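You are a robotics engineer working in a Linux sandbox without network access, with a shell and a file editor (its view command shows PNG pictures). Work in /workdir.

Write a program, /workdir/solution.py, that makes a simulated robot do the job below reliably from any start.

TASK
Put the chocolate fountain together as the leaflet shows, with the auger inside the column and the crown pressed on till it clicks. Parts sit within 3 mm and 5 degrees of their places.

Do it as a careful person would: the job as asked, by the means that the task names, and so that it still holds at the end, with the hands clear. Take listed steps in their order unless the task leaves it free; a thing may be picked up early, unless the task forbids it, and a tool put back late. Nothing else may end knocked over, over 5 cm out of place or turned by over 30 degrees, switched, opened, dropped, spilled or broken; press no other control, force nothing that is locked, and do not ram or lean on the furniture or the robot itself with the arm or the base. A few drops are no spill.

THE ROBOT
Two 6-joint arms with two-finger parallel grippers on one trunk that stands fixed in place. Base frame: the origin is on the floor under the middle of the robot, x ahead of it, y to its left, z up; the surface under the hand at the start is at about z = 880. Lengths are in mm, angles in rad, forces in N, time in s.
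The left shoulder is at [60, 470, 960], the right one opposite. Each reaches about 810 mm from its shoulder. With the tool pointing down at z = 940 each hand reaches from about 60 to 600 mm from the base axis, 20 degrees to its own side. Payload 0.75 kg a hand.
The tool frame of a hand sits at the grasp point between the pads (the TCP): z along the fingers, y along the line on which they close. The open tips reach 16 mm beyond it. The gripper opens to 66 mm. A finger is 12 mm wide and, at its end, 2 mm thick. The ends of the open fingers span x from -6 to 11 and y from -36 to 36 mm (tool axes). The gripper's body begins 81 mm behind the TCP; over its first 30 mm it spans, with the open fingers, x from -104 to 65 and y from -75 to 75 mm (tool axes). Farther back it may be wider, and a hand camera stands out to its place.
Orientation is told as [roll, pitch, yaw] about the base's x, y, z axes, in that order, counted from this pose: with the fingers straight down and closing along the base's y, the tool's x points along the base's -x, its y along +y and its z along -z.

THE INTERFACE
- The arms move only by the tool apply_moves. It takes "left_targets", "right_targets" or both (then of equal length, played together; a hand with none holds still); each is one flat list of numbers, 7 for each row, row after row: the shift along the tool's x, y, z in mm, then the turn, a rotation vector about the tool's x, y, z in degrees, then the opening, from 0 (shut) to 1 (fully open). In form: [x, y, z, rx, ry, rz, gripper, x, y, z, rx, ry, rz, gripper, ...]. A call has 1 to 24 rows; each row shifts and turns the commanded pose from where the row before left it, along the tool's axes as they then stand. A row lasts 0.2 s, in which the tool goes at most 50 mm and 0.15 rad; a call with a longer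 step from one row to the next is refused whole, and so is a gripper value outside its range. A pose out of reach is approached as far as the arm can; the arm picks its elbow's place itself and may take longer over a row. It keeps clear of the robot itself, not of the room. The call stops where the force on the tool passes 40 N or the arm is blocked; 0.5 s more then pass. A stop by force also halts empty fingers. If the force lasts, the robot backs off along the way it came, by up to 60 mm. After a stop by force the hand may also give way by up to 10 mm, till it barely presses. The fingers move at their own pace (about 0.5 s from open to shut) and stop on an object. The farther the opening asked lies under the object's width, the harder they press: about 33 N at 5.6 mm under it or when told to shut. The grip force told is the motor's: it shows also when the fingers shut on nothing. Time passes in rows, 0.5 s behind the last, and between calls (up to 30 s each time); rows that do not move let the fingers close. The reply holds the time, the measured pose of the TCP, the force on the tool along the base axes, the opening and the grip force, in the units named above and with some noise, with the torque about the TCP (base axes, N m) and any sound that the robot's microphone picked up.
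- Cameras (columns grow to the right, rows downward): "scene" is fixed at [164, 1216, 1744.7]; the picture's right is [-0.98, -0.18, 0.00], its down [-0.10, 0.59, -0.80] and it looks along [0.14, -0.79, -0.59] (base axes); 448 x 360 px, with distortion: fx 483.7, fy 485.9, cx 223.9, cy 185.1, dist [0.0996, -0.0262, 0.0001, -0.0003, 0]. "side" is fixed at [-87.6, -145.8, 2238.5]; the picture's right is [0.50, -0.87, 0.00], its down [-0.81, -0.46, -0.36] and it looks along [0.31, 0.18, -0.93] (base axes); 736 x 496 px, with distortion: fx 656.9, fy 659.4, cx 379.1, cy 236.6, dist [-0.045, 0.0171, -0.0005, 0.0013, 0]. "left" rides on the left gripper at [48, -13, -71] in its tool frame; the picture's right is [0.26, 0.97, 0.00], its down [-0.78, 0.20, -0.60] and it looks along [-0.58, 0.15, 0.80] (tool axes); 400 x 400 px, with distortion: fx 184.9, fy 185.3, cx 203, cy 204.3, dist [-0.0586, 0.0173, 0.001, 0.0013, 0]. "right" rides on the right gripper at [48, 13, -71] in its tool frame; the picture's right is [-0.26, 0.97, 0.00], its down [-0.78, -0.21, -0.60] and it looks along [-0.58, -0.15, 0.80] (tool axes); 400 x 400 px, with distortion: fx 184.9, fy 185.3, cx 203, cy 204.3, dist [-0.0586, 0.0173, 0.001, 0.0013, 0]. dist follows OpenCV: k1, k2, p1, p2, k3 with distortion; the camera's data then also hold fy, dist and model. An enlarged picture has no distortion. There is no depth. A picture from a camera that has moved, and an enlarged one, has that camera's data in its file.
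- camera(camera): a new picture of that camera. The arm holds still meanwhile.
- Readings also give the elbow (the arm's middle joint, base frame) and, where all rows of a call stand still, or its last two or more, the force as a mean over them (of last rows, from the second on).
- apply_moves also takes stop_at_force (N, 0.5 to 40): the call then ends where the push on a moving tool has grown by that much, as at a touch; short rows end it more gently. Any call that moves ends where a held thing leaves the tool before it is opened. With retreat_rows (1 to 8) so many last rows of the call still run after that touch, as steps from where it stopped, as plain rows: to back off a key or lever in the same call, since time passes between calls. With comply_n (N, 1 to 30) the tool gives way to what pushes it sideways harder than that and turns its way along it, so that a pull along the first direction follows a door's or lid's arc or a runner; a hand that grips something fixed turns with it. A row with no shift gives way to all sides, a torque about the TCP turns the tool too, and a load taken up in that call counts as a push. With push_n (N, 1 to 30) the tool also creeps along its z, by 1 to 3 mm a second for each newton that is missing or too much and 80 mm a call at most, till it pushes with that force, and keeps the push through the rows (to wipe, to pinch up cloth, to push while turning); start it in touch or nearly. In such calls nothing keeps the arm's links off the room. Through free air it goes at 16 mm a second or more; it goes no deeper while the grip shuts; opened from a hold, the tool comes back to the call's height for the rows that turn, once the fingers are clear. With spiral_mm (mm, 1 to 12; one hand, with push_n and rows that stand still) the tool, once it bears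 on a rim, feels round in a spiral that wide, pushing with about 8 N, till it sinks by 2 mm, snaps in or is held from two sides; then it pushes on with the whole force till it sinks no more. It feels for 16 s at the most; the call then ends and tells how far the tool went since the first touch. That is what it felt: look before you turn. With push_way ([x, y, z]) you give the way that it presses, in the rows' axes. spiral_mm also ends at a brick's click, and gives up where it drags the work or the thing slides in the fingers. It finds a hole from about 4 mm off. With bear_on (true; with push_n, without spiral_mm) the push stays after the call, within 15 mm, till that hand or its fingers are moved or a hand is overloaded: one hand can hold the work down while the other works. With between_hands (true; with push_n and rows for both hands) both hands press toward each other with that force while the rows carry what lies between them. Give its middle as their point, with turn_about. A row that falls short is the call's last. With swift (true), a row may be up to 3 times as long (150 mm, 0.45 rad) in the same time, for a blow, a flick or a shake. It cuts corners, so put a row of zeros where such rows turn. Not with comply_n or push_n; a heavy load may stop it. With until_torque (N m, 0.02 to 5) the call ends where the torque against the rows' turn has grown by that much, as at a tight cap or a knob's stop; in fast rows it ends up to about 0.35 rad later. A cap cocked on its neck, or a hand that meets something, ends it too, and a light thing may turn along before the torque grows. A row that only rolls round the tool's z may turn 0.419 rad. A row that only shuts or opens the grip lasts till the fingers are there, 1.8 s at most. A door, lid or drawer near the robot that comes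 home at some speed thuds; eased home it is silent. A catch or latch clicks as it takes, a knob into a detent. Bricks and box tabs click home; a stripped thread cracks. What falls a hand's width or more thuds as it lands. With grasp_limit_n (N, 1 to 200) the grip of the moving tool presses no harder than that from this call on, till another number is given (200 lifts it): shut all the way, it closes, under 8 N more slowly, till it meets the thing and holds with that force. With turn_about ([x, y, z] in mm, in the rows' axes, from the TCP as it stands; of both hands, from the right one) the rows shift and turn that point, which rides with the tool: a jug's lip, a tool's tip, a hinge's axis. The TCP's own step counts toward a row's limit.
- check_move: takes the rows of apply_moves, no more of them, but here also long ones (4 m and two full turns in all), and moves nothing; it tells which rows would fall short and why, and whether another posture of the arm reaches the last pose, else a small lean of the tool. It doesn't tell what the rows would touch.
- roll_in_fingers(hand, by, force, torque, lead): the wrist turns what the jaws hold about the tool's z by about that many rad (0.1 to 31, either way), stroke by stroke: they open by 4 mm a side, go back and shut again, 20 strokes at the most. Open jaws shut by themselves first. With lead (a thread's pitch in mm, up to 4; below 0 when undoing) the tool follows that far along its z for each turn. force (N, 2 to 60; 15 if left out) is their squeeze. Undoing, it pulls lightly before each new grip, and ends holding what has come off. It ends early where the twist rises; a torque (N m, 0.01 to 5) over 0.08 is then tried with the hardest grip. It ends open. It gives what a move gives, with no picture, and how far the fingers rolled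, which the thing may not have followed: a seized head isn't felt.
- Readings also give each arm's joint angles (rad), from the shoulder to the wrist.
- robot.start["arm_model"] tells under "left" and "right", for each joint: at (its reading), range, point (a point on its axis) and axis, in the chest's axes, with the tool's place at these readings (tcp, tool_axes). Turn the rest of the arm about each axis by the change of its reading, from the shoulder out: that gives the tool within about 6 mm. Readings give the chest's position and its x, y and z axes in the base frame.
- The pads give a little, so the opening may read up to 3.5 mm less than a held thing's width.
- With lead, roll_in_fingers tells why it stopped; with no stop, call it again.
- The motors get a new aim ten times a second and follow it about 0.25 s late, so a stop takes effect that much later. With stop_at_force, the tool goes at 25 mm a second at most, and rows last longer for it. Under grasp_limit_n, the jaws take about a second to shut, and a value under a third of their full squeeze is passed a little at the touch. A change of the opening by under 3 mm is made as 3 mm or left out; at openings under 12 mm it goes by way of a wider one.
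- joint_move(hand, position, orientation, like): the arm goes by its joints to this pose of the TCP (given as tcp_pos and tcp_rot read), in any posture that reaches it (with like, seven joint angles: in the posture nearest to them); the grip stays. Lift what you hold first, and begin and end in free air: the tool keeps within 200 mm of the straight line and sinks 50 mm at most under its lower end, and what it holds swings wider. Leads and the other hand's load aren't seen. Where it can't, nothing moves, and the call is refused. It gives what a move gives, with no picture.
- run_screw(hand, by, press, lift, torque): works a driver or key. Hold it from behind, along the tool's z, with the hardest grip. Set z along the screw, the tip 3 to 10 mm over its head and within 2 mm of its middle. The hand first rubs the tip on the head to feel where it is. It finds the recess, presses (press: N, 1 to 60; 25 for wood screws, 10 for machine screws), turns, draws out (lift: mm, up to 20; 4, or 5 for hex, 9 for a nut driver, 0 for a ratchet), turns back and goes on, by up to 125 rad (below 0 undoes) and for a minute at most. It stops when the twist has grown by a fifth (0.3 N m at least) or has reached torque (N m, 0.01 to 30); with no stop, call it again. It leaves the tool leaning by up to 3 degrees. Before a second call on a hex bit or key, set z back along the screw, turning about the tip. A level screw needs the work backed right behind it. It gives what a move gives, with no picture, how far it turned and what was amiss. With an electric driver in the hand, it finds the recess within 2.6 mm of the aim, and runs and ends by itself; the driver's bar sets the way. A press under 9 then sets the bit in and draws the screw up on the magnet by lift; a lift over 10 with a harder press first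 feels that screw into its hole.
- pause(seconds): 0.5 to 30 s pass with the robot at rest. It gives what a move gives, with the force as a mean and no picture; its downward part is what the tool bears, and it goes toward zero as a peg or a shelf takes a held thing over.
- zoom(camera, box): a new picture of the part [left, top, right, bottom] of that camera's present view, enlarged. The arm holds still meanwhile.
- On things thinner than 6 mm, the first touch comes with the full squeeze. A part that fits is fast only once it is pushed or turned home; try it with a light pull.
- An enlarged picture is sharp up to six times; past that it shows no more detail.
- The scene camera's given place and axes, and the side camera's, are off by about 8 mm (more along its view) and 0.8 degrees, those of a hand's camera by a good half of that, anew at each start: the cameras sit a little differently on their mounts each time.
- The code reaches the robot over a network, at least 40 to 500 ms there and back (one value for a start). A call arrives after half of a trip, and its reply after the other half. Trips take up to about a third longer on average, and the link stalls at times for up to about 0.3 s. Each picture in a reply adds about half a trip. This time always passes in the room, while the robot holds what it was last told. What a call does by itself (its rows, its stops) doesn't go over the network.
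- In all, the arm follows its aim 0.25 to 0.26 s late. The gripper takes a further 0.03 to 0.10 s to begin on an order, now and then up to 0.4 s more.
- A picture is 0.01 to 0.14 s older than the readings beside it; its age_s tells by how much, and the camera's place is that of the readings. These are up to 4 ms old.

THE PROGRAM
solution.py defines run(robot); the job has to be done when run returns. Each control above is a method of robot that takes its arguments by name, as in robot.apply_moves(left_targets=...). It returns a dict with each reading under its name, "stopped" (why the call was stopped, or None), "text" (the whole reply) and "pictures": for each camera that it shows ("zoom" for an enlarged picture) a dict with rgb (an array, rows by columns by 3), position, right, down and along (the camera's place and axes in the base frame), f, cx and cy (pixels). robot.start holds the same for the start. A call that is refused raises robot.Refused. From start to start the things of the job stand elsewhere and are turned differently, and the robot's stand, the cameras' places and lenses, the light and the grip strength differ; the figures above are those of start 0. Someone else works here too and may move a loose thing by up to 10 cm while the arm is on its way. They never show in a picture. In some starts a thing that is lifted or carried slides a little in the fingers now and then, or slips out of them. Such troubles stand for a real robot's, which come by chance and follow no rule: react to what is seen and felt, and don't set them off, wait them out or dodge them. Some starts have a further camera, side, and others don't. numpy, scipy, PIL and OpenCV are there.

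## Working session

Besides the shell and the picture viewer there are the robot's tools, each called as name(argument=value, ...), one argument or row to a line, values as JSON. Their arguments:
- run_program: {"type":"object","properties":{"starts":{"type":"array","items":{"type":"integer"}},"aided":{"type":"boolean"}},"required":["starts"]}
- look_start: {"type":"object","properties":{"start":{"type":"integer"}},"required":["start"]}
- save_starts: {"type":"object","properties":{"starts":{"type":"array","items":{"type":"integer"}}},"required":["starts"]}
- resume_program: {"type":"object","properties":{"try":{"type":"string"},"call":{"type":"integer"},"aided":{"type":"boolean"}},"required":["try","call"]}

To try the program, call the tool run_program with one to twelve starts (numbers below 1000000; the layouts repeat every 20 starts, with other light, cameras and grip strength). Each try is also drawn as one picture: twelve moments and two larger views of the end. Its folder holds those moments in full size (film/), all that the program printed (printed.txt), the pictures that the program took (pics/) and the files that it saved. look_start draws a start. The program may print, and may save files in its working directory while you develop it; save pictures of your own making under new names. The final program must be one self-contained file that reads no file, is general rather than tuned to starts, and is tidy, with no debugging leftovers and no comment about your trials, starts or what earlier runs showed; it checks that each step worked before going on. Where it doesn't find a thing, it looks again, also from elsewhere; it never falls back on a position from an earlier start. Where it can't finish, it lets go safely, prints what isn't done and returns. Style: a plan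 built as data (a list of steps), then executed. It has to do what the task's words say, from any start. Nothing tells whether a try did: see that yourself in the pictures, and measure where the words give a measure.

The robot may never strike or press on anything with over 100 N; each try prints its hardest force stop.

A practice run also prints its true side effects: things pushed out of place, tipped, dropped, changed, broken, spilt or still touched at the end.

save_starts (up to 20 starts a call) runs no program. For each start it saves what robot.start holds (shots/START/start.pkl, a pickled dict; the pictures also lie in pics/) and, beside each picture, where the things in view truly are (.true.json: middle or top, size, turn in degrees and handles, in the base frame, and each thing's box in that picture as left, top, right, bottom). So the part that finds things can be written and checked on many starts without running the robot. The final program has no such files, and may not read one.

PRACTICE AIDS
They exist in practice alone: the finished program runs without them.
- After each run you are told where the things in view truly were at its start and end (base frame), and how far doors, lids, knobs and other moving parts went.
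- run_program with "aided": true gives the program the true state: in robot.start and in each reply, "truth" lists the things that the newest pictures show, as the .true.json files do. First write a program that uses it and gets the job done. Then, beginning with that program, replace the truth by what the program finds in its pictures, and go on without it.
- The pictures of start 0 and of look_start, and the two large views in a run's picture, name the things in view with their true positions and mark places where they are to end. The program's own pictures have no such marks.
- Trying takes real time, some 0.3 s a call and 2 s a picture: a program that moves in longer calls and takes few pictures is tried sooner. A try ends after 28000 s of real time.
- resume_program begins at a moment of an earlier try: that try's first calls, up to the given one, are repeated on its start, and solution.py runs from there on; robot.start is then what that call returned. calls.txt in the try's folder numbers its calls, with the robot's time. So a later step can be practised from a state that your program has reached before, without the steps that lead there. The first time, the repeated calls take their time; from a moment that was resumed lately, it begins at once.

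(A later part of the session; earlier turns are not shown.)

run_program(
  starts=[57,42,43,44,47,49,51,59],
  aided=true,
)

```text
start 57: the program ran to its end; ended at 623 s after 560 calls; force stops 0; side effects: none; picture: runs/017_start57/film.png
truly, at the start (base frame, mm): fountain base middle [490.0, 50.0, 936.0], turned -90.0 degrees; fountain basin middle [429.0, 365.0, 903.0], turned -89.0 degrees; fountain auger middle [378.0, 224.0, 961.0], turned -89.0 degrees; fountain column middle [676.0, 155.0, 966.0], turned 25.0 degrees; large fountain tier middle [481.0, -144.0, 903.0], turned -89.0 degrees; medium fountain tier middle [386.0, -255.0, 902.0], turned -89.0 degrees; small fountain tier middle [509.0, -291.0, 901.0], turned -89.0 degrees; fountain crown middle [363.0, -126.0, 899.0], turned -89.0 degrees; blue tray middle [440.0, -209.0, 886.0], turned -89.0 degrees; blue tray middle [437.0, 325.0, 891.0], turned -89.0 degrees; leaflet middle [678.0, -215.0, 1013.0], turned -90.0 degrees
truly, at the end (base frame, mm): fountain base middle [490.0, 50.0, 936.0], turned -90.0 degrees; fountain basin middle [490.0, 50.0, 970.0], turned -119.0 degrees; fountain auger middle [490.0, 50.0, 1050.0], turned -67.0 degrees; fountain column middle [491.0, 51.0, 1042.0], turned 63.0 degrees; large fountain tier middle [491.0, 52.0, 1008.0], turned -112.0 degrees; medium fountain tier middle [491.0, 51.0, 1051.0], turned -32.0 degrees; small fountain tier middle [491.0, 51.0, 1090.0], turned -32.0 degrees; fountain crown middle [491.0, 51.0, 1130.0], turned -90.0 degrees; blue tray middle [437.0, 325.0, 891.0], turned -89.0 degrees; ramekin middle [470.0, 610.0, 903.0], turned -90.0 degrees; jar lid middle [650.0, -480.0, 972.0],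 turned -80.0 degrees; blue tray middle [441.0, -209.0, 886.0], turned -89.0 degrees; kitchen scale tare button middle [614.0, 385.0, 899.0], slid to -0.0 (shut 0.0, open 2.0); popping corn jar middle [650.0, -480.0, 927.0], turned -80.0 degrees
truly, parts that move: kitchen scale tare button slides from 0 (shut) to 2 (open) mm: -0 at the start, -0 to -0 on the way, -0 at the end; left pantry counter cupboard door turns from 0 (shut) to 94 (open) degrees: 0 at the start, 0 to 0 on the way, 0 at the end; top right pantry counter drawer slides from 0 (shut) to 705 (open) mm: 0 at the start, 0 to 0 on the way, 0 at the end; middle pantry counter cupboard door turns from 0 (shut) to 94 (open) degrees: 0 at the start, 0 to 0 on the way, 0 at the end
Taking stock: the left arm stopped: stopped in row 8 (left hand): the held thing left the tool; the commanded pose is now the measured one.
Taking stock: the large tier does not show in the hand.
Taking stock: the large tier does not show in the hand.
Taking stock: the large tier does not show in the hand.
Taking stock: the medium tier is not where it was.
The fountain is put together.
cpu 55 calls 560 pics 239 clock 623

start 42: the program ran to its end; ended at 511 s after 463 calls; force stops 0; side effects: none; picture: runs/017_start42/film.png
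truly, at the start (base frame, mm): fountain base middle [390.0, 100.0, 936.0], turned -90.0 degrees; fountain basin middle [323.0, 414.0, 903.0], turned -85.0 degrees; fountain auger middle [294.0, 271.0, 961.0], turned -91.0 degrees; fountain column middle [255.0, 154.0, 966.0], turned -19.0 degrees; large fountain tier middle [381.0, -104.0, 903.0], turned -90.0 degrees; medium fountain tier middle [283.0, -213.0, 902.0], turned -90.0 degrees; small fountain tier middle [396.0, -241.0, 901.0], turned 6.0 degrees; fountain crown middle [252.0, 43.0, 894.0], turned 1.0 degrees; blue tray middle [339.0, -168.0, 886.0], turned -90.0 degrees; blue tray middle [356.0, 370.0, 891.0], turned -91.0 degrees; leaflet middle [578.0, -165.0, 1013.0], turned -90.0 degrees; kitchen scale tare button middle [514.0, 435.0, 899.0], slid to -0.0 (shut 0.0, open 2.0); chocolate chip jar middle [727.0, 80.0, 1236.0], turned -90.0 degrees; cracker bag middle [727.0, 152.0, 994.0], turned -90.0 degrees
truly, at the end (base frame, mm): fountain base middle [390.0, 100.0, 936.0], turned -90.0 degrees; fountain basin middle [391.0, 100.0, 970.0], turned -122.0 degrees; fountain auger middle [390.0, 100.0, 1050.0], turned -85.0 degrees; fountain column middle [391.0, 99.0, 1042.0], turned -57.0 degrees; large fountain tier middle [391.0, 99.0, 1008.0], turned -98.0 degrees; medium fountain tier middle [391.0, 99.0, 1051.0], turned -66.0 degrees; small fountain tier middle [391.0, 99.0, 1090.0], turned 9.0 degrees; fountain crown middle [391.0, 99.0, 1130.0], turned -17.0 degrees; jar lid middle [550.0, -430.0, 972.0], turned -80.0 degrees; blue tray middle [356.0, 370.0, 891.0], turned -91.0 degrees; popping corn jar middle [550.0, -430.0, 927.0], turned -80.0 degrees; kitchen scale tare button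 middle [514.0, 435.0, 899.0], slid to -0.0 (shut 0.0, open 2.0); ramekin middle [370.0, 660.0, 903.0], turned -90.0 degrees; kitchen scale middle [600.0, 490.0, 889.0], turned -90.0 degrees; blue tray middle [339.0, -168.0, 886.0], turned -90.0 degrees; ramekin middle [500.0, 670.0, 903.0], turned -90.0 degrees
truly, parts that move: kitchen scale tare button slides from 0 (shut) to 2 (open) mm: -0 at the start, -0 to -0 on the way, -0 at the end
The fountain is put together.
cpu 45 calls 463 pics 229 clock 510

start 43: the program ran to its end; ended at 606 s after 495 calls; force stops 0; side effects: none; picture: runs/017_start43/film.png
truly, at the start (base frame, mm): fountain base middle [390.0, 50.0, 936.0], turned -90.0 degrees; fountain basin middle [342.0, 361.0, 903.0], turned -94.0 degrees; fountain auger middle [281.0, 225.0, 961.0], turned -94.0 degrees; fountain column middle [598.0, 110.0, 966.0], turned 35.0 degrees; large fountain tier middle [393.0, -144.0, 903.0], turned -91.0 degrees; medium fountain tier middle [293.0, -251.0, 902.0], turned -91.0 degrees; small fountain tier middle [414.0, -292.0, 901.0], turned -91.0 degrees; fountain crown middle [277.0, -120.0, 899.0], turned -91.0 degrees; blue tray middle [350.0, -207.0, 886.0], turned -91.0 degrees; blue tray middle [347.0, 321.0, 891.0], turned -94.0 degrees; leaflet middle [578.0, -215.0, 1013.0], turned -90.0 degrees
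truly, at the end (base frame, mm): fountain base middle [390.0, 50.0, 936.0], turned -90.0 degrees; fountain basin middle [391.0, 49.0, 970.0], turned -125.0 degrees; fountain auger middle [390.0, 50.0, 1050.0], turned -105.0 degrees; fountain column middle [391.0, 50.0, 1042.0], turned 17.0 degrees; large fountain tier middle [391.0, 50.0, 1008.0], turned -107.0 degrees; medium fountain tier middle [391.0, 50.0, 1051.0], turned -41.0 degrees; small fountain tier middle [391.0, 50.0, 1090.0], turned -32.0 degrees; fountain crown middle [391.0, 50.0, 1130.0], turned -101.0 degrees; jar lid middle [550.0, -480.0, 972.0], turned -80.0 degrees; blue tray middle [347.0, 322.0, 891.0], turned -94.0 degrees; ramekin middle [370.0, 610.0, 903.0], turned -90.0 degrees; popping corn jar middle [550.0, -480.0, 927.0], turned -80.0 degrees; blue tray middle [350.0, -207.0, 886.0], turned -91.0 degrees; ramekin middle [500.0, 620.0, 903.0], turned -90.0 degrees; leaflet middle [578.0, -215.0, 1013.0], turned -90.0 degrees; kitchen scale middle [600.0, 440.0, 889.0], turned -90.0 degrees
truly, parts that move: kitchen scale tare button slides from 0 (shut) to 2 (open) mm: -0 at the start, -0 to -0 on the way, -0 at the end; left pantry counter cupboard door turns from 0 (shut) to 94 (open) degrees: 0 at the start, 0 to 0 on the way, 0 at the end; top right pantry counter drawer slides from 0 (shut) to 705 (open) mm: 0 at the start, 0 to 0 on the way, 0 at the end
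The fountain is put together.
cpu 42 calls 495 pics 236 clock 606

start 44: the program ran to its end; ended at 569 s after 415 calls; force stops 0; side effects: none; picture: runs/017_start44/film.png
truly, at the start (base frame, mm): fountain base middle [390.0, 50.0, 936.0], turned -90.0 degrees; fountain basin middle [334.0, 358.0, 903.0], turned -87.0 degrees; fountain auger middle [291.0, 215.0, 961.0], turned -87.0 degrees; fountain column middle [422.0, 226.0, 971.0], turned -87.0 degrees; large fountain tier middle [378.0, -151.0, 903.0], turned -91.0 degrees; medium fountain tier middle [278.0, -258.0, 902.0], turned -91.0 degrees; small fountain tier middle [399.0, -300.0, 901.0], turned -91.0 degrees; fountain crown middle [257.0, -159.0, 899.0], turned -173.0 degrees; blue tray middle [335.0, -214.0, 886.0], turned -91.0 degrees; leaflet middle [578.0, -215.0, 1013.0], turned -90.0 degrees; blue tray middle [345.0, 318.0, 891.0], turned -87.0 degrees; jar lid middle [550.0, -480.0, 972.0], turned -80.0 degrees; kitchen scale tare button middle [514.0, 385.0, 899.0], slid to -0.0 (shut 0.0, open 2.0); chopped peanut jar middle [728.0, -103.0, 1236.0], turned -90.0 degrees; popping corn jar middle [550.0, -480.0, 927.0], turned -80.0 degrees; fruit chew pouch middle [714.0, -284.0, 988.0], turned -93.0 degrees
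truly, at the end (base frame, mm): fountain base middle [390.0, 50.0, 936.0], turned -90.0 degrees; fountain basin middle [391.0, 50.0, 970.0], turned -115.0 degrees; fountain auger middle [390.0, 50.0, 1050.0], turned -140.0 degrees; fountain column middle [390.0, 50.0, 1042.0], turned -98.0 degrees; large fountain tier middle [391.0, 50.0, 1008.0], turned -113.0 degrees; medium fountain tier middle [390.0, 50.0, 1051.0], turned -118.0 degrees; small fountain tier middle [390.0, 50.0, 1090.0], turned -40.0 degrees; fountain crown middle [390.0, 50.0, 1130.0], turned -173.0 degrees; jar lid middle [550.0, -480.0, 972.0], turned -80.0 degrees; blue tray middle [345.0, 318.0, 891.0], turned -87.0 degrees; popping corn jar middle [550.0, -480.0, 927.0], turned -80.0 degrees; ramekin middle [370.0, 610.0, 903.0], turned -90.0 degrees; kitchen scale tare button middle [514.0, 385.0, 899.0], slid to -0.0 (shut 0.0, open 2.0); blue tray middle [335.0, -214.0, 886.0], turned -91.0 degrees; ramekin middle [500.0, 620.0, 903.0], turned -90.0 degrees; leaflet middle [578.0, -215.0, 1013.0], turned -90.0 degrees
truly, parts that move: kitchen scale tare button slides from 0 (shut) to 2 (open) mm: -0 at the start, -0 to -0 on the way, -0 at the end; nut mill crank turns from 0 (shut) to 360 (open) degrees: 0 at the start, 0 to 0 on the way, 0 at the end; top right pantry counter drawer slides from 0 (shut) to 705 (open) mm: 0 at the start, 0 to 0 on the way, 0 at the end
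The fountain is put together.
cpu 36 calls 415 pics 185 clock 568

start 47: the program ran to its end; ended at 478 s after 452 calls; force stops 0; side effects: none; picture: runs/017_start47/film.png
truly, at the start (base frame, mm): fountain base middle [440.0, 50.0, 936.0], turned -90.0 degrees; fountain basin middle [405.0, 350.0, 903.0], turned -90.0 degrees; fountain auger middle [353.0, 210.0, 961.0], turned -90.0 degrees; fountain column middle [579.0, 92.0, 966.0], turned -154.0 degrees; large fountain tier middle [442.0, -170.0, 903.0], turned -88.0 degrees; medium fountain tier middle [347.0, -281.0, 902.0], turned -88.0 degrees; small fountain tier middle [470.0, -317.0, 901.0], turned -88.0 degrees; fountain crown middle [325.0, -152.0, 899.0], turned -88.0 degrees; blue tray middle [402.0, -235.0, 886.0], turned -88.0 degrees; blue tray middle [413.0, 310.0, 891.0], turned -90.0 degrees; leaflet middle [628.0, -215.0, 1013.0], turned -90.0 degrees
truly, at the end (base frame, mm): fountain base middle [440.0, 50.0, 936.0], turned -90.0 degrees; fountain basin middle [440.0, 50.0, 970.0], turned -121.0 degrees; fountain auger middle [440.0, 50.0, 1050.0], turned -138.0 degrees; fountain column middle [440.0, 50.0, 1042.0], turned -137.0 degrees; large fountain tier middle [440.0, 50.0, 1008.0], turned -114.0 degrees; medium fountain tier middle [440.0, 49.0, 1051.0], turned -33.0 degrees; small fountain tier middle [440.0, 50.0, 1090.0], turned -24.0 degrees; fountain crown middle [440.0, 50.0, 1130.0], turned -84.0 degrees; jar lid middle [600.0, -480.0, 972.0], turned -80.0 degrees; ramekin middle [420.0, 610.0, 903.0], turned -90.0 degrees; blue tray middle [413.0, 310.0, 891.0], turned -90.0 degrees; blue tray middle [402.0, -235.0, 886.0], turned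 -88.0 degrees; popping corn jar middle [600.0, -480.0, 927.0], turned -80.0 degrees; kitchen scale tare button middle [564.0, 385.0, 899.0], slid to -0.0 (shut 0.0, open 2.0); ramekin middle [550.0, 620.0, 903.0], turned -90.0 degrees; leaflet middle [628.0, -215.0, 1013.0], turned -90.0 degrees
truly, parts that move: kitchen scale tare button slides from 0 (shut) to 2 (open) mm: -0 at the start, -0 to -0 on the way, -0 at the end; top right pantry counter drawer slides from 0 (shut) to 705 (open) mm: 0 at the start, 0 to 0 on the way, 0 at the end
The fountain is put together.
cpu 41 calls 452 pics 221 clock 478

start 49: the program ran to its end; ended at 550 s after 438 calls; force stops 0; side effects: none; picture: runs/017_start49/film.png
truly, at the start (base frame, mm): fountain base middle [440.0, 50.0, 936.0], turned -90.0 degrees; fountain basin middle [388.0, 370.0, 903.0], turned -90.0 degrees; fountain auger middle [336.0, 230.0, 961.0], turned -90.0 degrees; fountain column middle [601.0, 69.0, 966.0], turned 21.0 degrees; large fountain tier middle [427.0, -145.0, 903.0], turned -88.0 degrees; medium fountain tier middle [332.0, -257.0, 902.0], turned -88.0 degrees; small fountain tier middle [455.0, -292.0, 901.0], turned -88.0 degrees; fountain crown middle [294.0, -126.0, 899.0], turned -88.0 degrees; blue tray middle [387.0, -210.0, 886.0], turned -88.0 degrees; blue tray middle [396.0, 330.0, 891.0], turned -90.0 degrees; leaflet middle [628.0, -215.0, 1013.0], turned -90.0 degrees
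truly, at the end (base frame, mm): fountain base middle [440.0, 50.0, 936.0], turned -90.0 degrees; fountain basin middle [440.0, 50.0, 970.0], turned -121.0 degrees; fountain auger middle [440.0, 50.0, 1050.0], turned -83.0 degrees; fountain column middle [440.0, 51.0, 1042.0], turned 72.0 degrees; large fountain tier middle [440.0, 50.0, 1008.0], turned -119.0 degrees; medium fountain tier middle [440.0, 51.0, 1051.0], turned -38.0 degrees; small fountain tier middle [440.0, 51.0, 1090.0], turned -31.0 degrees; fountain crown middle [440.0, 51.0, 1130.0], turned -89.0 degrees; blue tray middle [396.0, 330.0, 891.0], turned -90.0 degrees; jar lid middle [600.0, -480.0, 972.0], turned -80.0 degrees; ramekin middle [420.0, 610.0, 903.0], turned -90.0 degrees; popping corn jar middle [600.0, -480.0, 927.0], turned -80.0 degrees; kitchen scale tare button middle [564.0, 385.0, 899.0], slid to -0.0 (shut 0.0, open 2.0); blue tray middle [387.0, -210.0, 886.0], turned -88.0 degrees; ramekin middle [550.0, 620.0, 903.0], turned -90.0 degrees
truly, parts that move: kitchen scale tare button slides from 0 (shut) to 2 (open) mm: -0 at the start, -0 to -0 on the way, -0 at the end; top right pantry counter drawer slides from 0 (shut) to 705 (open) mm: 0 at the start, 0 to 0 on the way, 0 at the end
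The fountain is put together.
cpu 41 calls 438 pics 198 clock 550

start 51: the program ran to its end; ended at 552 s after 495 calls; force stops 0; side effects: none; picture: runs/017_start51/film.png
truly, at the start (base frame, mm): fountain base middle [390.0, 50.0, 936.0], turned -90.0 degrees; fountain basin middle [353.0, 355.0, 903.0], turned -91.0 degrees; fountain auger middle [300.0, 216.0, 961.0], turned -91.0 degrees; fountain column middle [542.0, 128.0, 966.0], turned -111.0 degrees; large fountain tier middle [392.0, -144.0, 903.0], turned -89.0 degrees; medium fountain tier middle [295.0, -254.0, 902.0], turned -89.0 degrees; small fountain tier middle [418.0, -292.0, 901.0], turned -89.0 degrees; fountain crown middle [275.0, -125.0, 899.0], turned -89.0 degrees; blue tray middle [351.0, -209.0, 886.0], turned -89.0 degrees; leaflet middle [578.0, -215.0, 1013.0], turned -90.0 degrees; blue tray middle [361.0, 315.0, 891.0], turned -91.0 degrees; kitchen scale tare button middle [514.0, 385.0, 899.0], slid to -0.0 (shut 0.0, open 2.0); jar lid middle [550.0, -480.0, 972.0], turned -80.0 degrees; chopped peanut jar middle [727.0, -103.0, 1236.0], turned -90.0 degrees
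truly, at the end (base frame, mm): fountain base middle [390.0, 50.0, 936.0], turned -90.0 degrees; fountain basin middle [391.0, 50.0, 970.0], turned -132.0 degrees; fountain auger middle [390.0, 50.0, 1050.0], turned -88.0 degrees; fountain column middle [391.0, 50.0, 1042.0], turned -106.0 degrees; large fountain tier middle [392.0, 50.0, 1008.0], turned -105.0 degrees; medium fountain tier middle [391.0, 50.0, 1051.0], turned -45.0 degrees; small fountain tier middle [391.0, 50.0, 1090.0], turned -31.0 degrees; fountain crown middle [391.0, 50.0, 1130.0], turned -95.0 degrees; jar lid middle [550.0, -480.0, 972.0], turned -80.0 degrees; blue tray middle [361.0, 315.0, 891.0], turned -91.0 degrees; ramekin middle [370.0, 610.0, 903.0], turned -90.0 degrees; kitchen scale tare button middle [514.0, 385.0, 899.0], slid to -0.0 (shut 0.0, open 2.0); popping corn jar middle [550.0, -480.0, 927.0], turned -80.0 degrees; ramekin middle [500.0, 620.0, 903.0], turned -90.0 degrees; blue tray middle [351.0, -209.0, 886.0], turned -89.0 degrees; kitchen scale middle [600.0, 440.0, 889.0], turned -90.0 degrees
truly, parts that move: kitchen scale tare button slides from 0 (shut) to 2 (open) mm: -0 at the start, -0 to -0 on the way, -0 at the end; nut mill crank turns from 0 (shut) to 360 (open) degrees: 0 at the start, 0 to 0 on the way, 0 at the end; middle pantry counter cupboard door turns from 0 (shut) to 94 (open) degrees: 0 at the start, 0 to 0 on the way, 0 at the end
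Taking stock: the basin is not where it was.
The fountain is put together.
cpu 45 calls 495 pics 244 clock 552

start 59: the program ran to its end; ended at 524 s after 446 calls; force stops 0; side effects: none; picture: runs/017_start59/film.png
truly, at the start (base frame, mm): fountain base middle [440.0, 100.0, 936.0], turned -90.0 degrees; fountain basin middle [398.0, 424.0, 903.0], turned -91.0 degrees; fountain auger middle [345.0, 284.0, 961.0], turned -91.0 degrees; fountain column middle [477.0, 286.0, 971.0], turned -91.0 degrees; large fountain tier middle [438.0, -95.0, 903.0], turned -91.0 degrees; medium fountain tier middle [339.0, -203.0, 902.0], turned -91.0 degrees; small fountain tier middle [460.0, -243.0, 901.0], turned -91.0 degrees; fountain crown middle [312.0, -54.0, 899.0], turned -34.0 degrees; blue tray middle [395.0, -158.0, 886.0], turned -91.0 degrees; blue tray middle [406.0, 384.0, 891.0], turned -91.0 degrees; leaflet middle [628.0, -165.0, 1013.0], turned -90.0 degrees
truly, at the end (base frame, mm): fountain base middle [440.0, 100.0, 936.0], turned -90.0 degrees; fountain basin middle [441.0, 99.0, 970.0], turned -127.0 degrees; fountain auger middle [440.0, 100.0, 1050.0], turned -108.0 degrees; fountain column middle [441.0, 99.0, 1042.0], turned -122.0 degrees; large fountain tier middle [442.0, 99.0, 1008.0], turned -116.0 degrees; medium fountain tier middle [441.0, 99.0, 1051.0], turned -67.0 degrees; small fountain tier middle [441.0, 99.0, 1090.0], turned -36.0 degrees; fountain crown middle [441.0, 99.0, 1130.0], turned -42.0 degrees; blue tray middle [406.0, 384.0, 891.0], turned -91.0 degrees; jar lid middle [600.0, -430.0, 972.0], turned -80.0 degrees; popping corn jar middle [600.0, -430.0, 927.0], turned -80.0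 degrees; kitchen scale tare button middle [564.0, 435.0, 899.0], slid to -0.0 (shut 0.0, open 2.0); ramekin middle [420.0, 660.0, 903.0], turned -90.0 degrees; blue tray middle [395.0, -158.0, 886.0], turned -91.0 degrees
truly, parts that move: kitchen scale tare button slides from 0 (shut) to 2 (open) mm: -0 at the start, -0 to -0 on the way, -0 at the end; top right pantry counter drawer slides from 0 (shut) to 705 (open) mm: 0 at the start, 0 to 0 on the way, 0 at the end; middle pantry counter cupboard door turns from 0 (shut) to 94 (open) degrees: 0 at the start, 0 to 0 on the way, 0 at the end
Taking stock: no arm can bring the large tier to its seat.
Taking stock: the left arm stopped: stopped in row 8 (left hand): the held thing left the tool; the commanded pose is now the measured one.
The fountain is put together.
cpu 50 calls 446 pics 204 clock 524
```

```bash
cd /workdir/dev; ls; wc -l src/*; cat build.sh sm.sh; ls ../runs | tail -12
```

```text
build.sh
e1.py
e2.py
e3.py
ed.py
f1.py
f2.pkl
f2.py
f3.pkl
f3.py
g_aug.py
g_base.py
g_col.py
g_rest.py
geo.py
k0.png
k1.py
k2.pkl
k2.py
k3.png
k3.py
k9.png
lib.py
m.png
m2.png
mont.py
s0.txt
s1.txt
s2.txt
scene0.png
scene1.png
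sim.py
sm.sh
src
src_v1
t1.py
t10.py
t11.py
t12.py
t13.py
t14.py
t15.py
t16.py
t17.py
t18.py
t19.py
t2.py
t3.py
t4.py
t5.py
t6.py
t7.py
t8.py
t9.py
x_play.py
xlib.py
  109 src/a_geometry.py
  123 src/b_shapes.py
  128 src/c_vision.py
  119 src/d_arm.py
  109 src/e_world.py
   97 src/f_space.py
  264 src/g_cell.py
  368 src/h_job.py
  112 src/z_dbg.py
 1429 total
#!/bin/bash
cd /workdir/dev/src
if [ "$1" = final ]; then cat [a-h]_*.py > /workdir/solution.py; else cat [a-h]_*.py z_dbg.py $1 > /workdir/solution.py; fi
python -m py_compile /workdir/solution.py && wc -l /workdir/solution.py
#!/bin/bash
# summary of runs: sm.sh PATTERN dirs
p=$1; shift
for d in "$@"; do echo "== $d"; grep -E "$p" $d/log.txt | grep -v "joints allow" | cut -c1-170 | head -${N:-30}; done
016_start28
016_start30
016_start36
016_start37
017_start42
017_start43
017_start44
017_start47
017_start49
017_start51
017_start57
017_start59
```

```bash
cd /workdir/dev; cat src/a_*.py src/b_*.py src/c_*.py
```

```text
"""Puts the chocolate fountain together with both arms.

The hand cameras match edge models of the parts. One Kalman filter keeps the poses of the parts together with the
errors of the arms and cameras, so every picture also calibrates the robot. Lengths are in mm, angles in rad.
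"""
import heapq
import itertools
from collections import namedtuple
from contextlib import contextmanager, suppress

import cv2
import numpy as np
from numpy.linalg import inv, norm, solve

DEG = np.pi / 180
UP = np.array([0., 0., 1.])
DICE = np.random.default_rng(0)


class Trouble(Exception):
    """A step did not go as it should."""


# ---------------------------------------------------------------------------------------------------------- geometry

def pose(R=np.eye(3), p=(0, 0, 0)):
    T = np.zeros(np.broadcast_shapes(np.shape(R)[:-2], np.shape(p)[:-1]) + (4, 4))
    T[..., :3, :3], T[..., :3, 3], T[..., 3, 3] = R, p, 1
    return T


def shift(x=0., y=0., z=0.):
    return pose(p=(x, y, z))


def spin(axis, angle):
    """Rotations about one coordinate axis."""
    i, j = (axis + 1) % 3, (axis + 2) % 3
    R = np.zeros(np.shape(angle) + (3, 3))
    R[..., axis, axis] = 1
    R[..., i, i] = R[..., j, j] = np.cos(angle)
    R[..., j, i], R[..., i, j] = np.sin(angle), -np.sin(angle)
    return R


def turn(vector):
    return cv2.Rodrigues(np.array(vector, float))[0]


def nudge(d):
    """The motion made of the rotation vector d[:3] and the shift d[3:]."""
    return pose(turn(d[:3]), d[3:])


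def gap(A, B):
    """The nudge, in the axes of A, that leads from A to B."""
    D = inv(A) @ B
    return np.r_[cv2.Rodrigues(D[:3, :3].copy())[0].ravel(), D[:3, 3]]


def adjoint(T):
    R, (x, y, z) = T[:3, :3], T[:3, 3]
    A = np.zeros((6, 6))
    A[:3, :3] = A[3:, 3:] = R
    A[3:, :3] = np.array([[0, -z, y], [z, 0, -x], [-y, x, 0]]) @ R
    return A


def carry(T, points):
    return points @ np.swapaxes(T[..., :3, :3], -1, -2) + T[..., None, :3, 3]


def heading(yaw, dip):
    """Tool axes for fingers that point along a bearing, dip below the level, and close on a level line."""
    return spin(2, yaw) @ spin(1, np.pi / 2 + np.asarray(dip))


def righted(T, axis):
    """The pose T, turned the shortest way so that its z lies along the axis."""
    normal = np.cross(T[:3, 2], axis)
    angle = np.arctan2(norm(normal), T[:3, 2] @ axis)
    return pose(turn(normal * angle / max(norm(normal), 1e-9)) @ T[:3, :3], T[:3, 3])


def lean(A, B=np.eye(4)):
    return np.arccos(np.clip(A[:3, 2] @ B[:3, 2], -1, 1))


def between(A, B, pace, ease=False):
    """Poses on the straight way from A to B, at most pace mm or pace / 250 rad apart."""
    d = gap(A, B)
    count = int(max(norm(d[3:]), 250 * norm(d[:3])) / pace * (1.5 if ease else 1)) + 1
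    shares = np.arange(1, count + 1) / count
    if ease:
        shares = shares ** 2 * (3 - 2 * shares)
    return A @ np.array([nudge(d * share) for share in shares])


def spread(tilt, twist, side, height):
    """Standard deviations of a pose; tilt and twist are given in degrees."""
    return np.array([tilt * DEG, tilt * DEG, twist * DEG, side, side, height])


def covariance(doubt, pivot=0.):
    """The covariance of a pose with these standard deviations, when it tilts about a point this far up its axis."""
    A = adjoint(shift(z=pivot)) * doubt if pivot else np.diag(doubt)
    return A @ A.T


# ------------------------------------------------------------------------------------------------------------ shapes

class Round:
    """A turned part. Its profile lists (radius, height, edges): 'o' marks a ring that shows as an edge, '|' a side
    up to the next point that shows in outline. Its bulk lists upright cylinders (radius, bottom, top) that hold it."""

    def __init__(self, profile, bulk):
        self.profile = np.array([point[:2] for point in profile], float)
        self.bulk = np.array(bulk, float)
        self.radius, self.height = self.profile.max(0)
        self.middle = UP * self.height / 2
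        self.sides = [i for i, point in enumerate(profile) if '|' in point[2]]
        self.curves = [self.coil(r, z, 0, 1, int(14 + .8 * r)) for r, z, edges in profile if 'o' in edges]
        self.hull = np.vstack([self.coil(r, z, 0, 1, 10)[0] for r, *ends in bulk for z in ends])

    @staticmethod
    def coil(radius, start, pitch, turns, count):
        t = (np.arange(count) + .5) / count * turns
        c, s = np.cos(2 * np.pi * t), np.sin(2 * np.pi * t)
        return (np.column_stack([radius * c, radius * s, start + pitch * t]),
                np.column_stack([-s, c, np.full(count, pitch / (2 * np.pi * radius))]))

    def outline(self, eye):
        """Points and directions of the edges that are seen from the eye."""
        curves = list(self.curves)
        for i in self.sides:
            (r0, z0), (r1, z1) = self.profile[i:i + 2]
            slope, count = (r1 - r0) / (z1 - z0), int(3 + abs(z1 - z0) / 2.5)
            grazing = (r0 + slope * (eye[2] - z0)) / max(np.hypot(*eye[:2]), 1e-6)
            z = z0 + (z1 - z0) * (np.arange(count) + 1) / (count + 1)
            for side in (1, -1) if abs(grazing) < .95 else ():
                angle = np.arctan2(eye[1], eye[0]) + side * np.arccos(grazing)
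                out = np.array([np.cos(angle), np.sin(angle), 0])
                curves.append((np.outer(r0 + slope * (z - z0), out) + np.outer(z, UP),
                               np.tile(slope * out + UP, (count, 1))))
        points, ways = (np.vstack(part) for part in zip(*curves))
        seen = ~self.hides(points, eye)
        return points[seen], ways[seen]

    def hides(self, points, eye):
        """Which of the points lie behind this part: where their rays cut one of its cones."""
        (r0, z0), (r1, z1) = self.profile[:-1].T, self.profile[1:].T + [[0], [1e-3]]
        length = norm(eye - points, axis=1)[:, None]
        (x, y, z), (u, v, w) = points.T[..., None], ((eye - points) / length).T[..., None]
        slope = (r1 - r0) / (z1 - z0)
        r = r0 + slope * (z - z0)
        a, b = u * u + v * v - (slope * w) ** 2, x * u + y * v - r * slope * w
        root = np.sqrt(np.maximum(b * b - a * (x * x + y * y - r * r), 0))
        t = (np.array([root, -root]) - b) / np.where(a == 0, 1e-12, a)
        share = (z + t * w - z0) / (z1 - z0)
        return ((t > .3) & (t < length) & (share > 0) & (share < 1) & (root > .3)).any((0, 2))


class Screw(Round):
    """A turned core with a flight round it."""

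    def __init__(self, profile, bulk, radius, start, pitch, turns, thickness):
        super().__init__(profile, bulk)
        self.radius, self.flight = radius, (start, pitch, turns)
        self.curves += [self.coil(radius, start + side * thickness / 2, pitch, turns, 170) for side in (1, -1)]

    def hides(self, points, eye):
        start, pitch, turns = self.flight
        ray = eye - points
        a, b = (ray[:, :2] ** 2).sum(1), (ray[:, :2] * points[:, :2]).sum(1)
        c = (points[:, :2] ** 2).sum(1) - self.radius ** 2
        root = np.sqrt(np.maximum(b * b - a * c, 0))
        near, far = (points + ray * np.maximum((side * root - b) / a, 0)[:, None] for side in (-1, 1))
        first, last = near[:, 0] + 1j * near[:, 1], far[:, 0] + 1j * far[:, 1]
        rounds = np.angle(first) / (2 * np.pi) + np.array([0 * a, np.angle(last * first.conj()) / (2 * np.pi)])
        sheet = np.floor((np.array([near[:, 2], far[:, 2]]) - start) / pitch - rounds)
        along = sheet.max(0) + rounds.mean(0)
        return super().hides(points, eye) | (sheet[0] != sheet[1]) & (along > 0) & (along < turns)


class Fingers:
    """The two fingers at one opening, in the tool's frame."""
    EDGES = (((8.4, 2.9, 14), (13.5, 13.3, -10), 22), ((6.5, 0, 15.8), (.3, 0, 15.8), 10),
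             ((-2.7, .3, 12.5), (-21.8, 5.7, -40.5), 28))
    BLOCKS = ([(8.3, 0, 15.8), (8.3, 2.1, 15.8), (-1.5, 0, 15.8), (19, 25, -36), (19, 5, -36), (-20, 25, -36),
               (-30, 7, -62), (20, 7, -62)],
              [(x, y, z) for x, z in ((20, -38), (31, -50), (33, -60), (-30, -62), (-20, -38)) for y in (7, 52)])
    middle, radius = np.zeros(3), 33.

    def __init__(self, opening):
        def both(points):
            return [(np.array(points) + [0, opening / 2, 0]) * [1, side, 1] for side in (1, -1)]
        lines = [line for a, b, count in self.EDGES for line in both(np.linspace(a, b, count))]
        self.edges = np.vstack(lines), np.vstack([np.gradient(line, axis=0) for line in lines])
        self.blocks = [block for corners in self.BLOCKS for block in both(corners)]
        self.hull = self.edges[0]

    def outline(self, eye):
        return self.edges


def tier(rim, height, bore, shoulder):
    collar = bore + 3.2
    dome = [(rim + (collar - rim) * out, shoulder * up, '') for out, up in ((.1, .27), (.3, .6), (.6, .87))]
    return Round([(rim, .3, 'o'), *dome, (collar, shoulder, 'o|'), (collar, height - 1, 'o'), (collar - 1, height, 'o'),
                  (bore, height, 'o'), (bore, shoulder - 2.4, 'o'), (rim - 2, 0, '')],
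                 [(rim, 0, .6 * shoulder), (.7 * rim + .3 * collar, 0, shoulder), (collar, 0, height)])


SHAPES = {
    'base': Round([(0, 0, ''), (80, 0, 'o'), (80, 8, 'o'), (78.5, 8, '|'), (78.5, 63.4, ''), (79.4, 63.4, 'o|'),
                   (79.4, 70, ''), (77.4, 72, 'o'), (20, 72, 'o|'), (20, 91, 'o'), (17, 94, 'o'), (4, 94, 'o|'),
                   (4, 110, 'o'), (2, 112, 'o'), (0, 112, '')], [(80, 0, 72), (20, 72, 112)]),
    'basin': Round([(20.6, .3, 'o'), (78.6, 0, ''), (91.5, 35, 'o'), (89.5, 36, 'o'), (76.6, 3, 'o'), (24.5, 3, 'o|'),
                    (24.5, 18.7, 'o'), (23, 21, 'o'), (20.6, 21, 'o'), (20.6, .3, '')], [(91.5, 0, 36)]),
    'auger': Screw([(0, 0, ''), (9, 0, 'o|'), (9, 18.8, 'o|'), (5, 27, '|'), (5, 146, '|'), (2, 152, 'o'),
                    (0, 152, '')], [(13, 0, 152)], 12.75, 28, 16.29, 6.88, 1.4),
    'column': Round([(25.1, 0, ''), (29, 0, 'o|'), (27.3, 51.5, 'o'), (23.7, 52, 'o|'), (23.7, 92.5, 'o'),
                     (20.5, 93, 'o|'), (20.5, 130.5, 'o'), (17.3, 131, 'o|'), (17.3, 170.6, 'o'), (15.9, 172, 'o'),
                     (14.5, 172, 'o'), (14.5, 50, ''), (25.1, 0, '')], [(29, 0, 52), (24, 52, 131), (17.5, 131, 172)]),
    'large tier': tier(66, 36, 24.3, 21),
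    'medium tier': tier(53, 34, 21.1, 19),
    'small tier': tier(41, 32, 17.9, 17),
    'crown': Round([(18, 0, ''), (21.3, 0, 'o|'), (21.3, 15, ''), (28, 20, 'o|'), (28, 28, 'o'), (26, 28, 'o'),
                    (14.5, 16, 'o'), (14.5, 12.5, 'o'), (18, 12.5, ''), (18, 0, '')], [(28, 0, 28)]),
}


# ------------------------------------------------------------------------------------------------------------ vision

Match = namedtuple('Match', 'support count pose weight pull')


class View:
    """One picture without distortion. All poses here are in the camera's frame: right, down, along."""

    def __init__(self, picture):
        self.image = cv2.GaussianBlur(picture['rgb'].astype(np.float32), (0, 0), .7)
        self.f, self.centre = picture['f'], np.array([picture['cx'], picture['cy']])
        self.size = np.array(self.image.shape[1::-1])
        self.covered = np.zeros(self.image.shape[:2], np.uint8)
        self.bodies, self.balls = [], np.zeros((0, 4))
        self.grain = None

    def project(self, points):
        return self.f * points[..., :2] / np.maximum(points[..., 2:], 3) + self.centre

    def cover(self, blocks):
        for corners in blocks:
            outline = cv2.convexHull(np.int32(self.project(corners)))
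            cv2.fillConvexPoly(self.covered, outline, 1)
            cv2.polylines(self.covered, [outline], True, 1, int(6 + self.f / 60))

    def shows(self, pixels):
        at = np.clip(np.int32(pixels), 0, self.size - 1)
        return ((pixels > 3) & (pixels < self.size - 4)).all(-1) & (self.covered[at[..., 1], at[..., 0]] == 0)

    def slopes(self, T, points):
        """How the pixels of the points move with a nudge of T."""
        seen = carry(T, points)
        rays = self.f / seen[:, 2, None, None] * (T[:2, :3] - (seen[:, :2] / seen[:, 2:])[..., None] * T[2, :3])
        return np.concatenate([np.cross(points[:, None], rays), rays], 2)

    def expect(self, shape, T):
        """Pixels, normals and slopes of the shape's edges, as far as no other thing stands before them."""
        points, ways = shape.outline(inv(T)[:3, 3])
        seen = carry(T, points)
        along = np.clip(seen @ self.balls[:, :3].T / (seen ** 2).sum(1)[:, None], 0, 1)
        miss = norm(along[..., None] * seen[:, None] - self.balls[:, :3], axis=2)
        clear = (seen[:, 2] > 15) & (miss > self.balls[:, 3]).all(1)
        for other, back in self.bodies:
            clear &= ~other.hides(carry(back, seen), back[:3, 3])
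        slopes = self.slopes(T, points[clear])
        ways = np.einsum('nij,nj->ni', slopes[..., 3:], ways[clear])
        normals = ways[:, ::-1] * [-1, 1] / (norm(ways, axis=1)[:, None] + 1e-9)
        return self.project(seen[clear]), normals, np.einsum('ni,nij->nj', normals, slopes)

    def edges(self, pixels, normals, reach):
        """How far along each normal the likeliest edge lies, and whether there is one."""
        steps = np.arange(-reach - 1, reach + 1.1, .5)
        taps = normals[:, ::-1] * [-1, 1] * np.linspace(-3, 3, 4)[:, None, None]
        grid = (pixels + taps)[:, :, None] + steps[:, None] * normals[:, None]
        lines = cv2.remap(self.image, np.float32(grid.reshape(-1, len(steps), 2)), None, cv2.INTER_LINEAR,
                          borderMode=cv2.BORDER_REPLICATE).reshape(4, -1, len(steps), 3).mean(0)
        rise = norm(lines[:, 2:] - lines[:, :-2], axis=2)
        before, here, after, steps = rise[:, :-2], rise[:, 1:-1], rise[:, 2:], steps[2:-2]
        merit = np.sqrt(np.minimum(here, 40)) * np.exp(-(steps / reach) ** 2)
        merit *= (here > before) & (here >= after) & (here > 2.5)
        best = np.arange(len(merit)), merit.argmax(1)
        bend = np.minimum(before - 2 * here + after, -1e-6)[best]
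        return steps[best[1]] + np.clip(.25 * (before - after)[best] / bend, -.5, .5), merit[best] > 0

    def refine(self, shape, T, prior, S, reaches=(5, 3, 2, 2)):
        """Pulls the pose T onto the edges, held by the prior pose with its covariance S."""
        firmness = inv(S)
        for reach in reaches:
            pixels, normals, slopes = self.expect(shape, T)
            shown = self.shows(pixels)
            if shown.sum() < 20:
                return None
            slopes = slopes[shown]
            offsets, found = self.edges(pixels[shown], normals[shown], reach)
            back, left = gap(T, prior), offsets
            for scale in (reach, reach / 2, reach / 4, reach / 4):
                weighted = slopes.T * (found / (1 + (left / scale) ** 2)) / 2
                weight = weighted @ slopes
                step = solve(weight + firmness, weighted @ offsets + firmness @ back)
                left = offsets - slopes @ step
            T = T @ nudge(step)
        return Match(np.mean(found * np.exp(-(left / .8) ** 2)), len(left), T, weight, weighted @ left)

    def sweep(self, shape, T, S, reach, stride=2):
        """Slides the outline over the picture; gives the best agreement of edge directions and the pose there."""
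        if self.grain is None:
            slope = cv2.Sobel(self.image, -1, 1, 0) / 8 + 1j * cv2.Sobel(self.image, -1, 0, 1) / 8
            square = (slope * slope).sum(2)
            real, imag, power = (cv2.GaussianBlur(a, (0, 0), 1.3)
                                 for a in (square.real, square.imag, (abs(slope) ** 2).sum(2)))
            self.grain = np.pad((real + 1j * imag) / (power + 6) * (self.covered == 0), 1).astype(np.complex64)
        pixels, normals, _ = self.expect(shape, T)
        if len(pixels) < 20:
            return 0, T
        few = slice(None, None, len(pixels) // 130 + 1)
        steps = np.arange(-int(reach), int(reach) + 1, stride)
        columns, rows = (np.clip(np.int32(pixels[few, i, None] + steps + 1.5), 0, self.size[i] + 1) for i in (0, 1))
        grain = self.grain[rows[:, :, None], columns[:, None]]
        wanted = np.complex64((normals[few] @ [1, -1j]) ** 2)
        shown = np.count_nonzero(grain, axis=0)
        score = np.tensordot(wanted, grain, 1).real / np.sqrt(np.maximum(shown, 15) * max(shown.max(), len(wanted) / 2))
        row, column = np.unravel_index(score.argmax(), score.shape)
        slopes = self.slopes(T, shape.middle[None])[0]
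        return score.max(), T @ nudge(S @ slopes.T @ solve(slopes @ S @ slopes.T, steps[[column, row]]))

    def match(self, shape, prior, S):
        """The pose near the prior that fits the edges best. The vaguer the prior, the more guesses are tried."""
        def merit(m):
            d = gap(prior, m.pose)
            return m.support - .003 * d @ solve(S, d)
        centre, edges = self.slopes(prior, shape.middle[None])[0], self.expect(shape, prior)[2]
        moving = centre @ S @ centre.T
        steady = S - S @ centre.T @ solve(moving, centre @ S)
        blur = np.sqrt(abs(np.linalg.eigvals(steady @ edges.T @ edges / (len(edges) + 1))))
        draws, reach = int(min(np.prod(1 + np.minimum(blur, 8)), 70)), min(3 * np.sqrt(moving.max()) + 2, 90)
        best = self.refine(shape, prior, prior, S)
        for width in (1, .5, .3)[:1 + (draws > 3) + (draws > 20)]:
            around = prior if width == 1 or not best else best.pose
            offsets = width * DICE.multivariate_normal(np.zeros(6), steady, 1 + int(draws * width), check_valid='ignore')
            offsets[0] = 0
            swept = [self.sweep(shape, around @ nudge(d), S, reach, 2 + (reach > 50)) for d in offsets]
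            swept.sort(key=lambda result: -result[0])
            found = [best] + [self.refine(shape, T, prior, S) for _, T in swept[:2 + len(swept) // 12]]
            best = max(filter(None, found), key=merit, default=None)
            reach = min(reach, 10)
        return best
```

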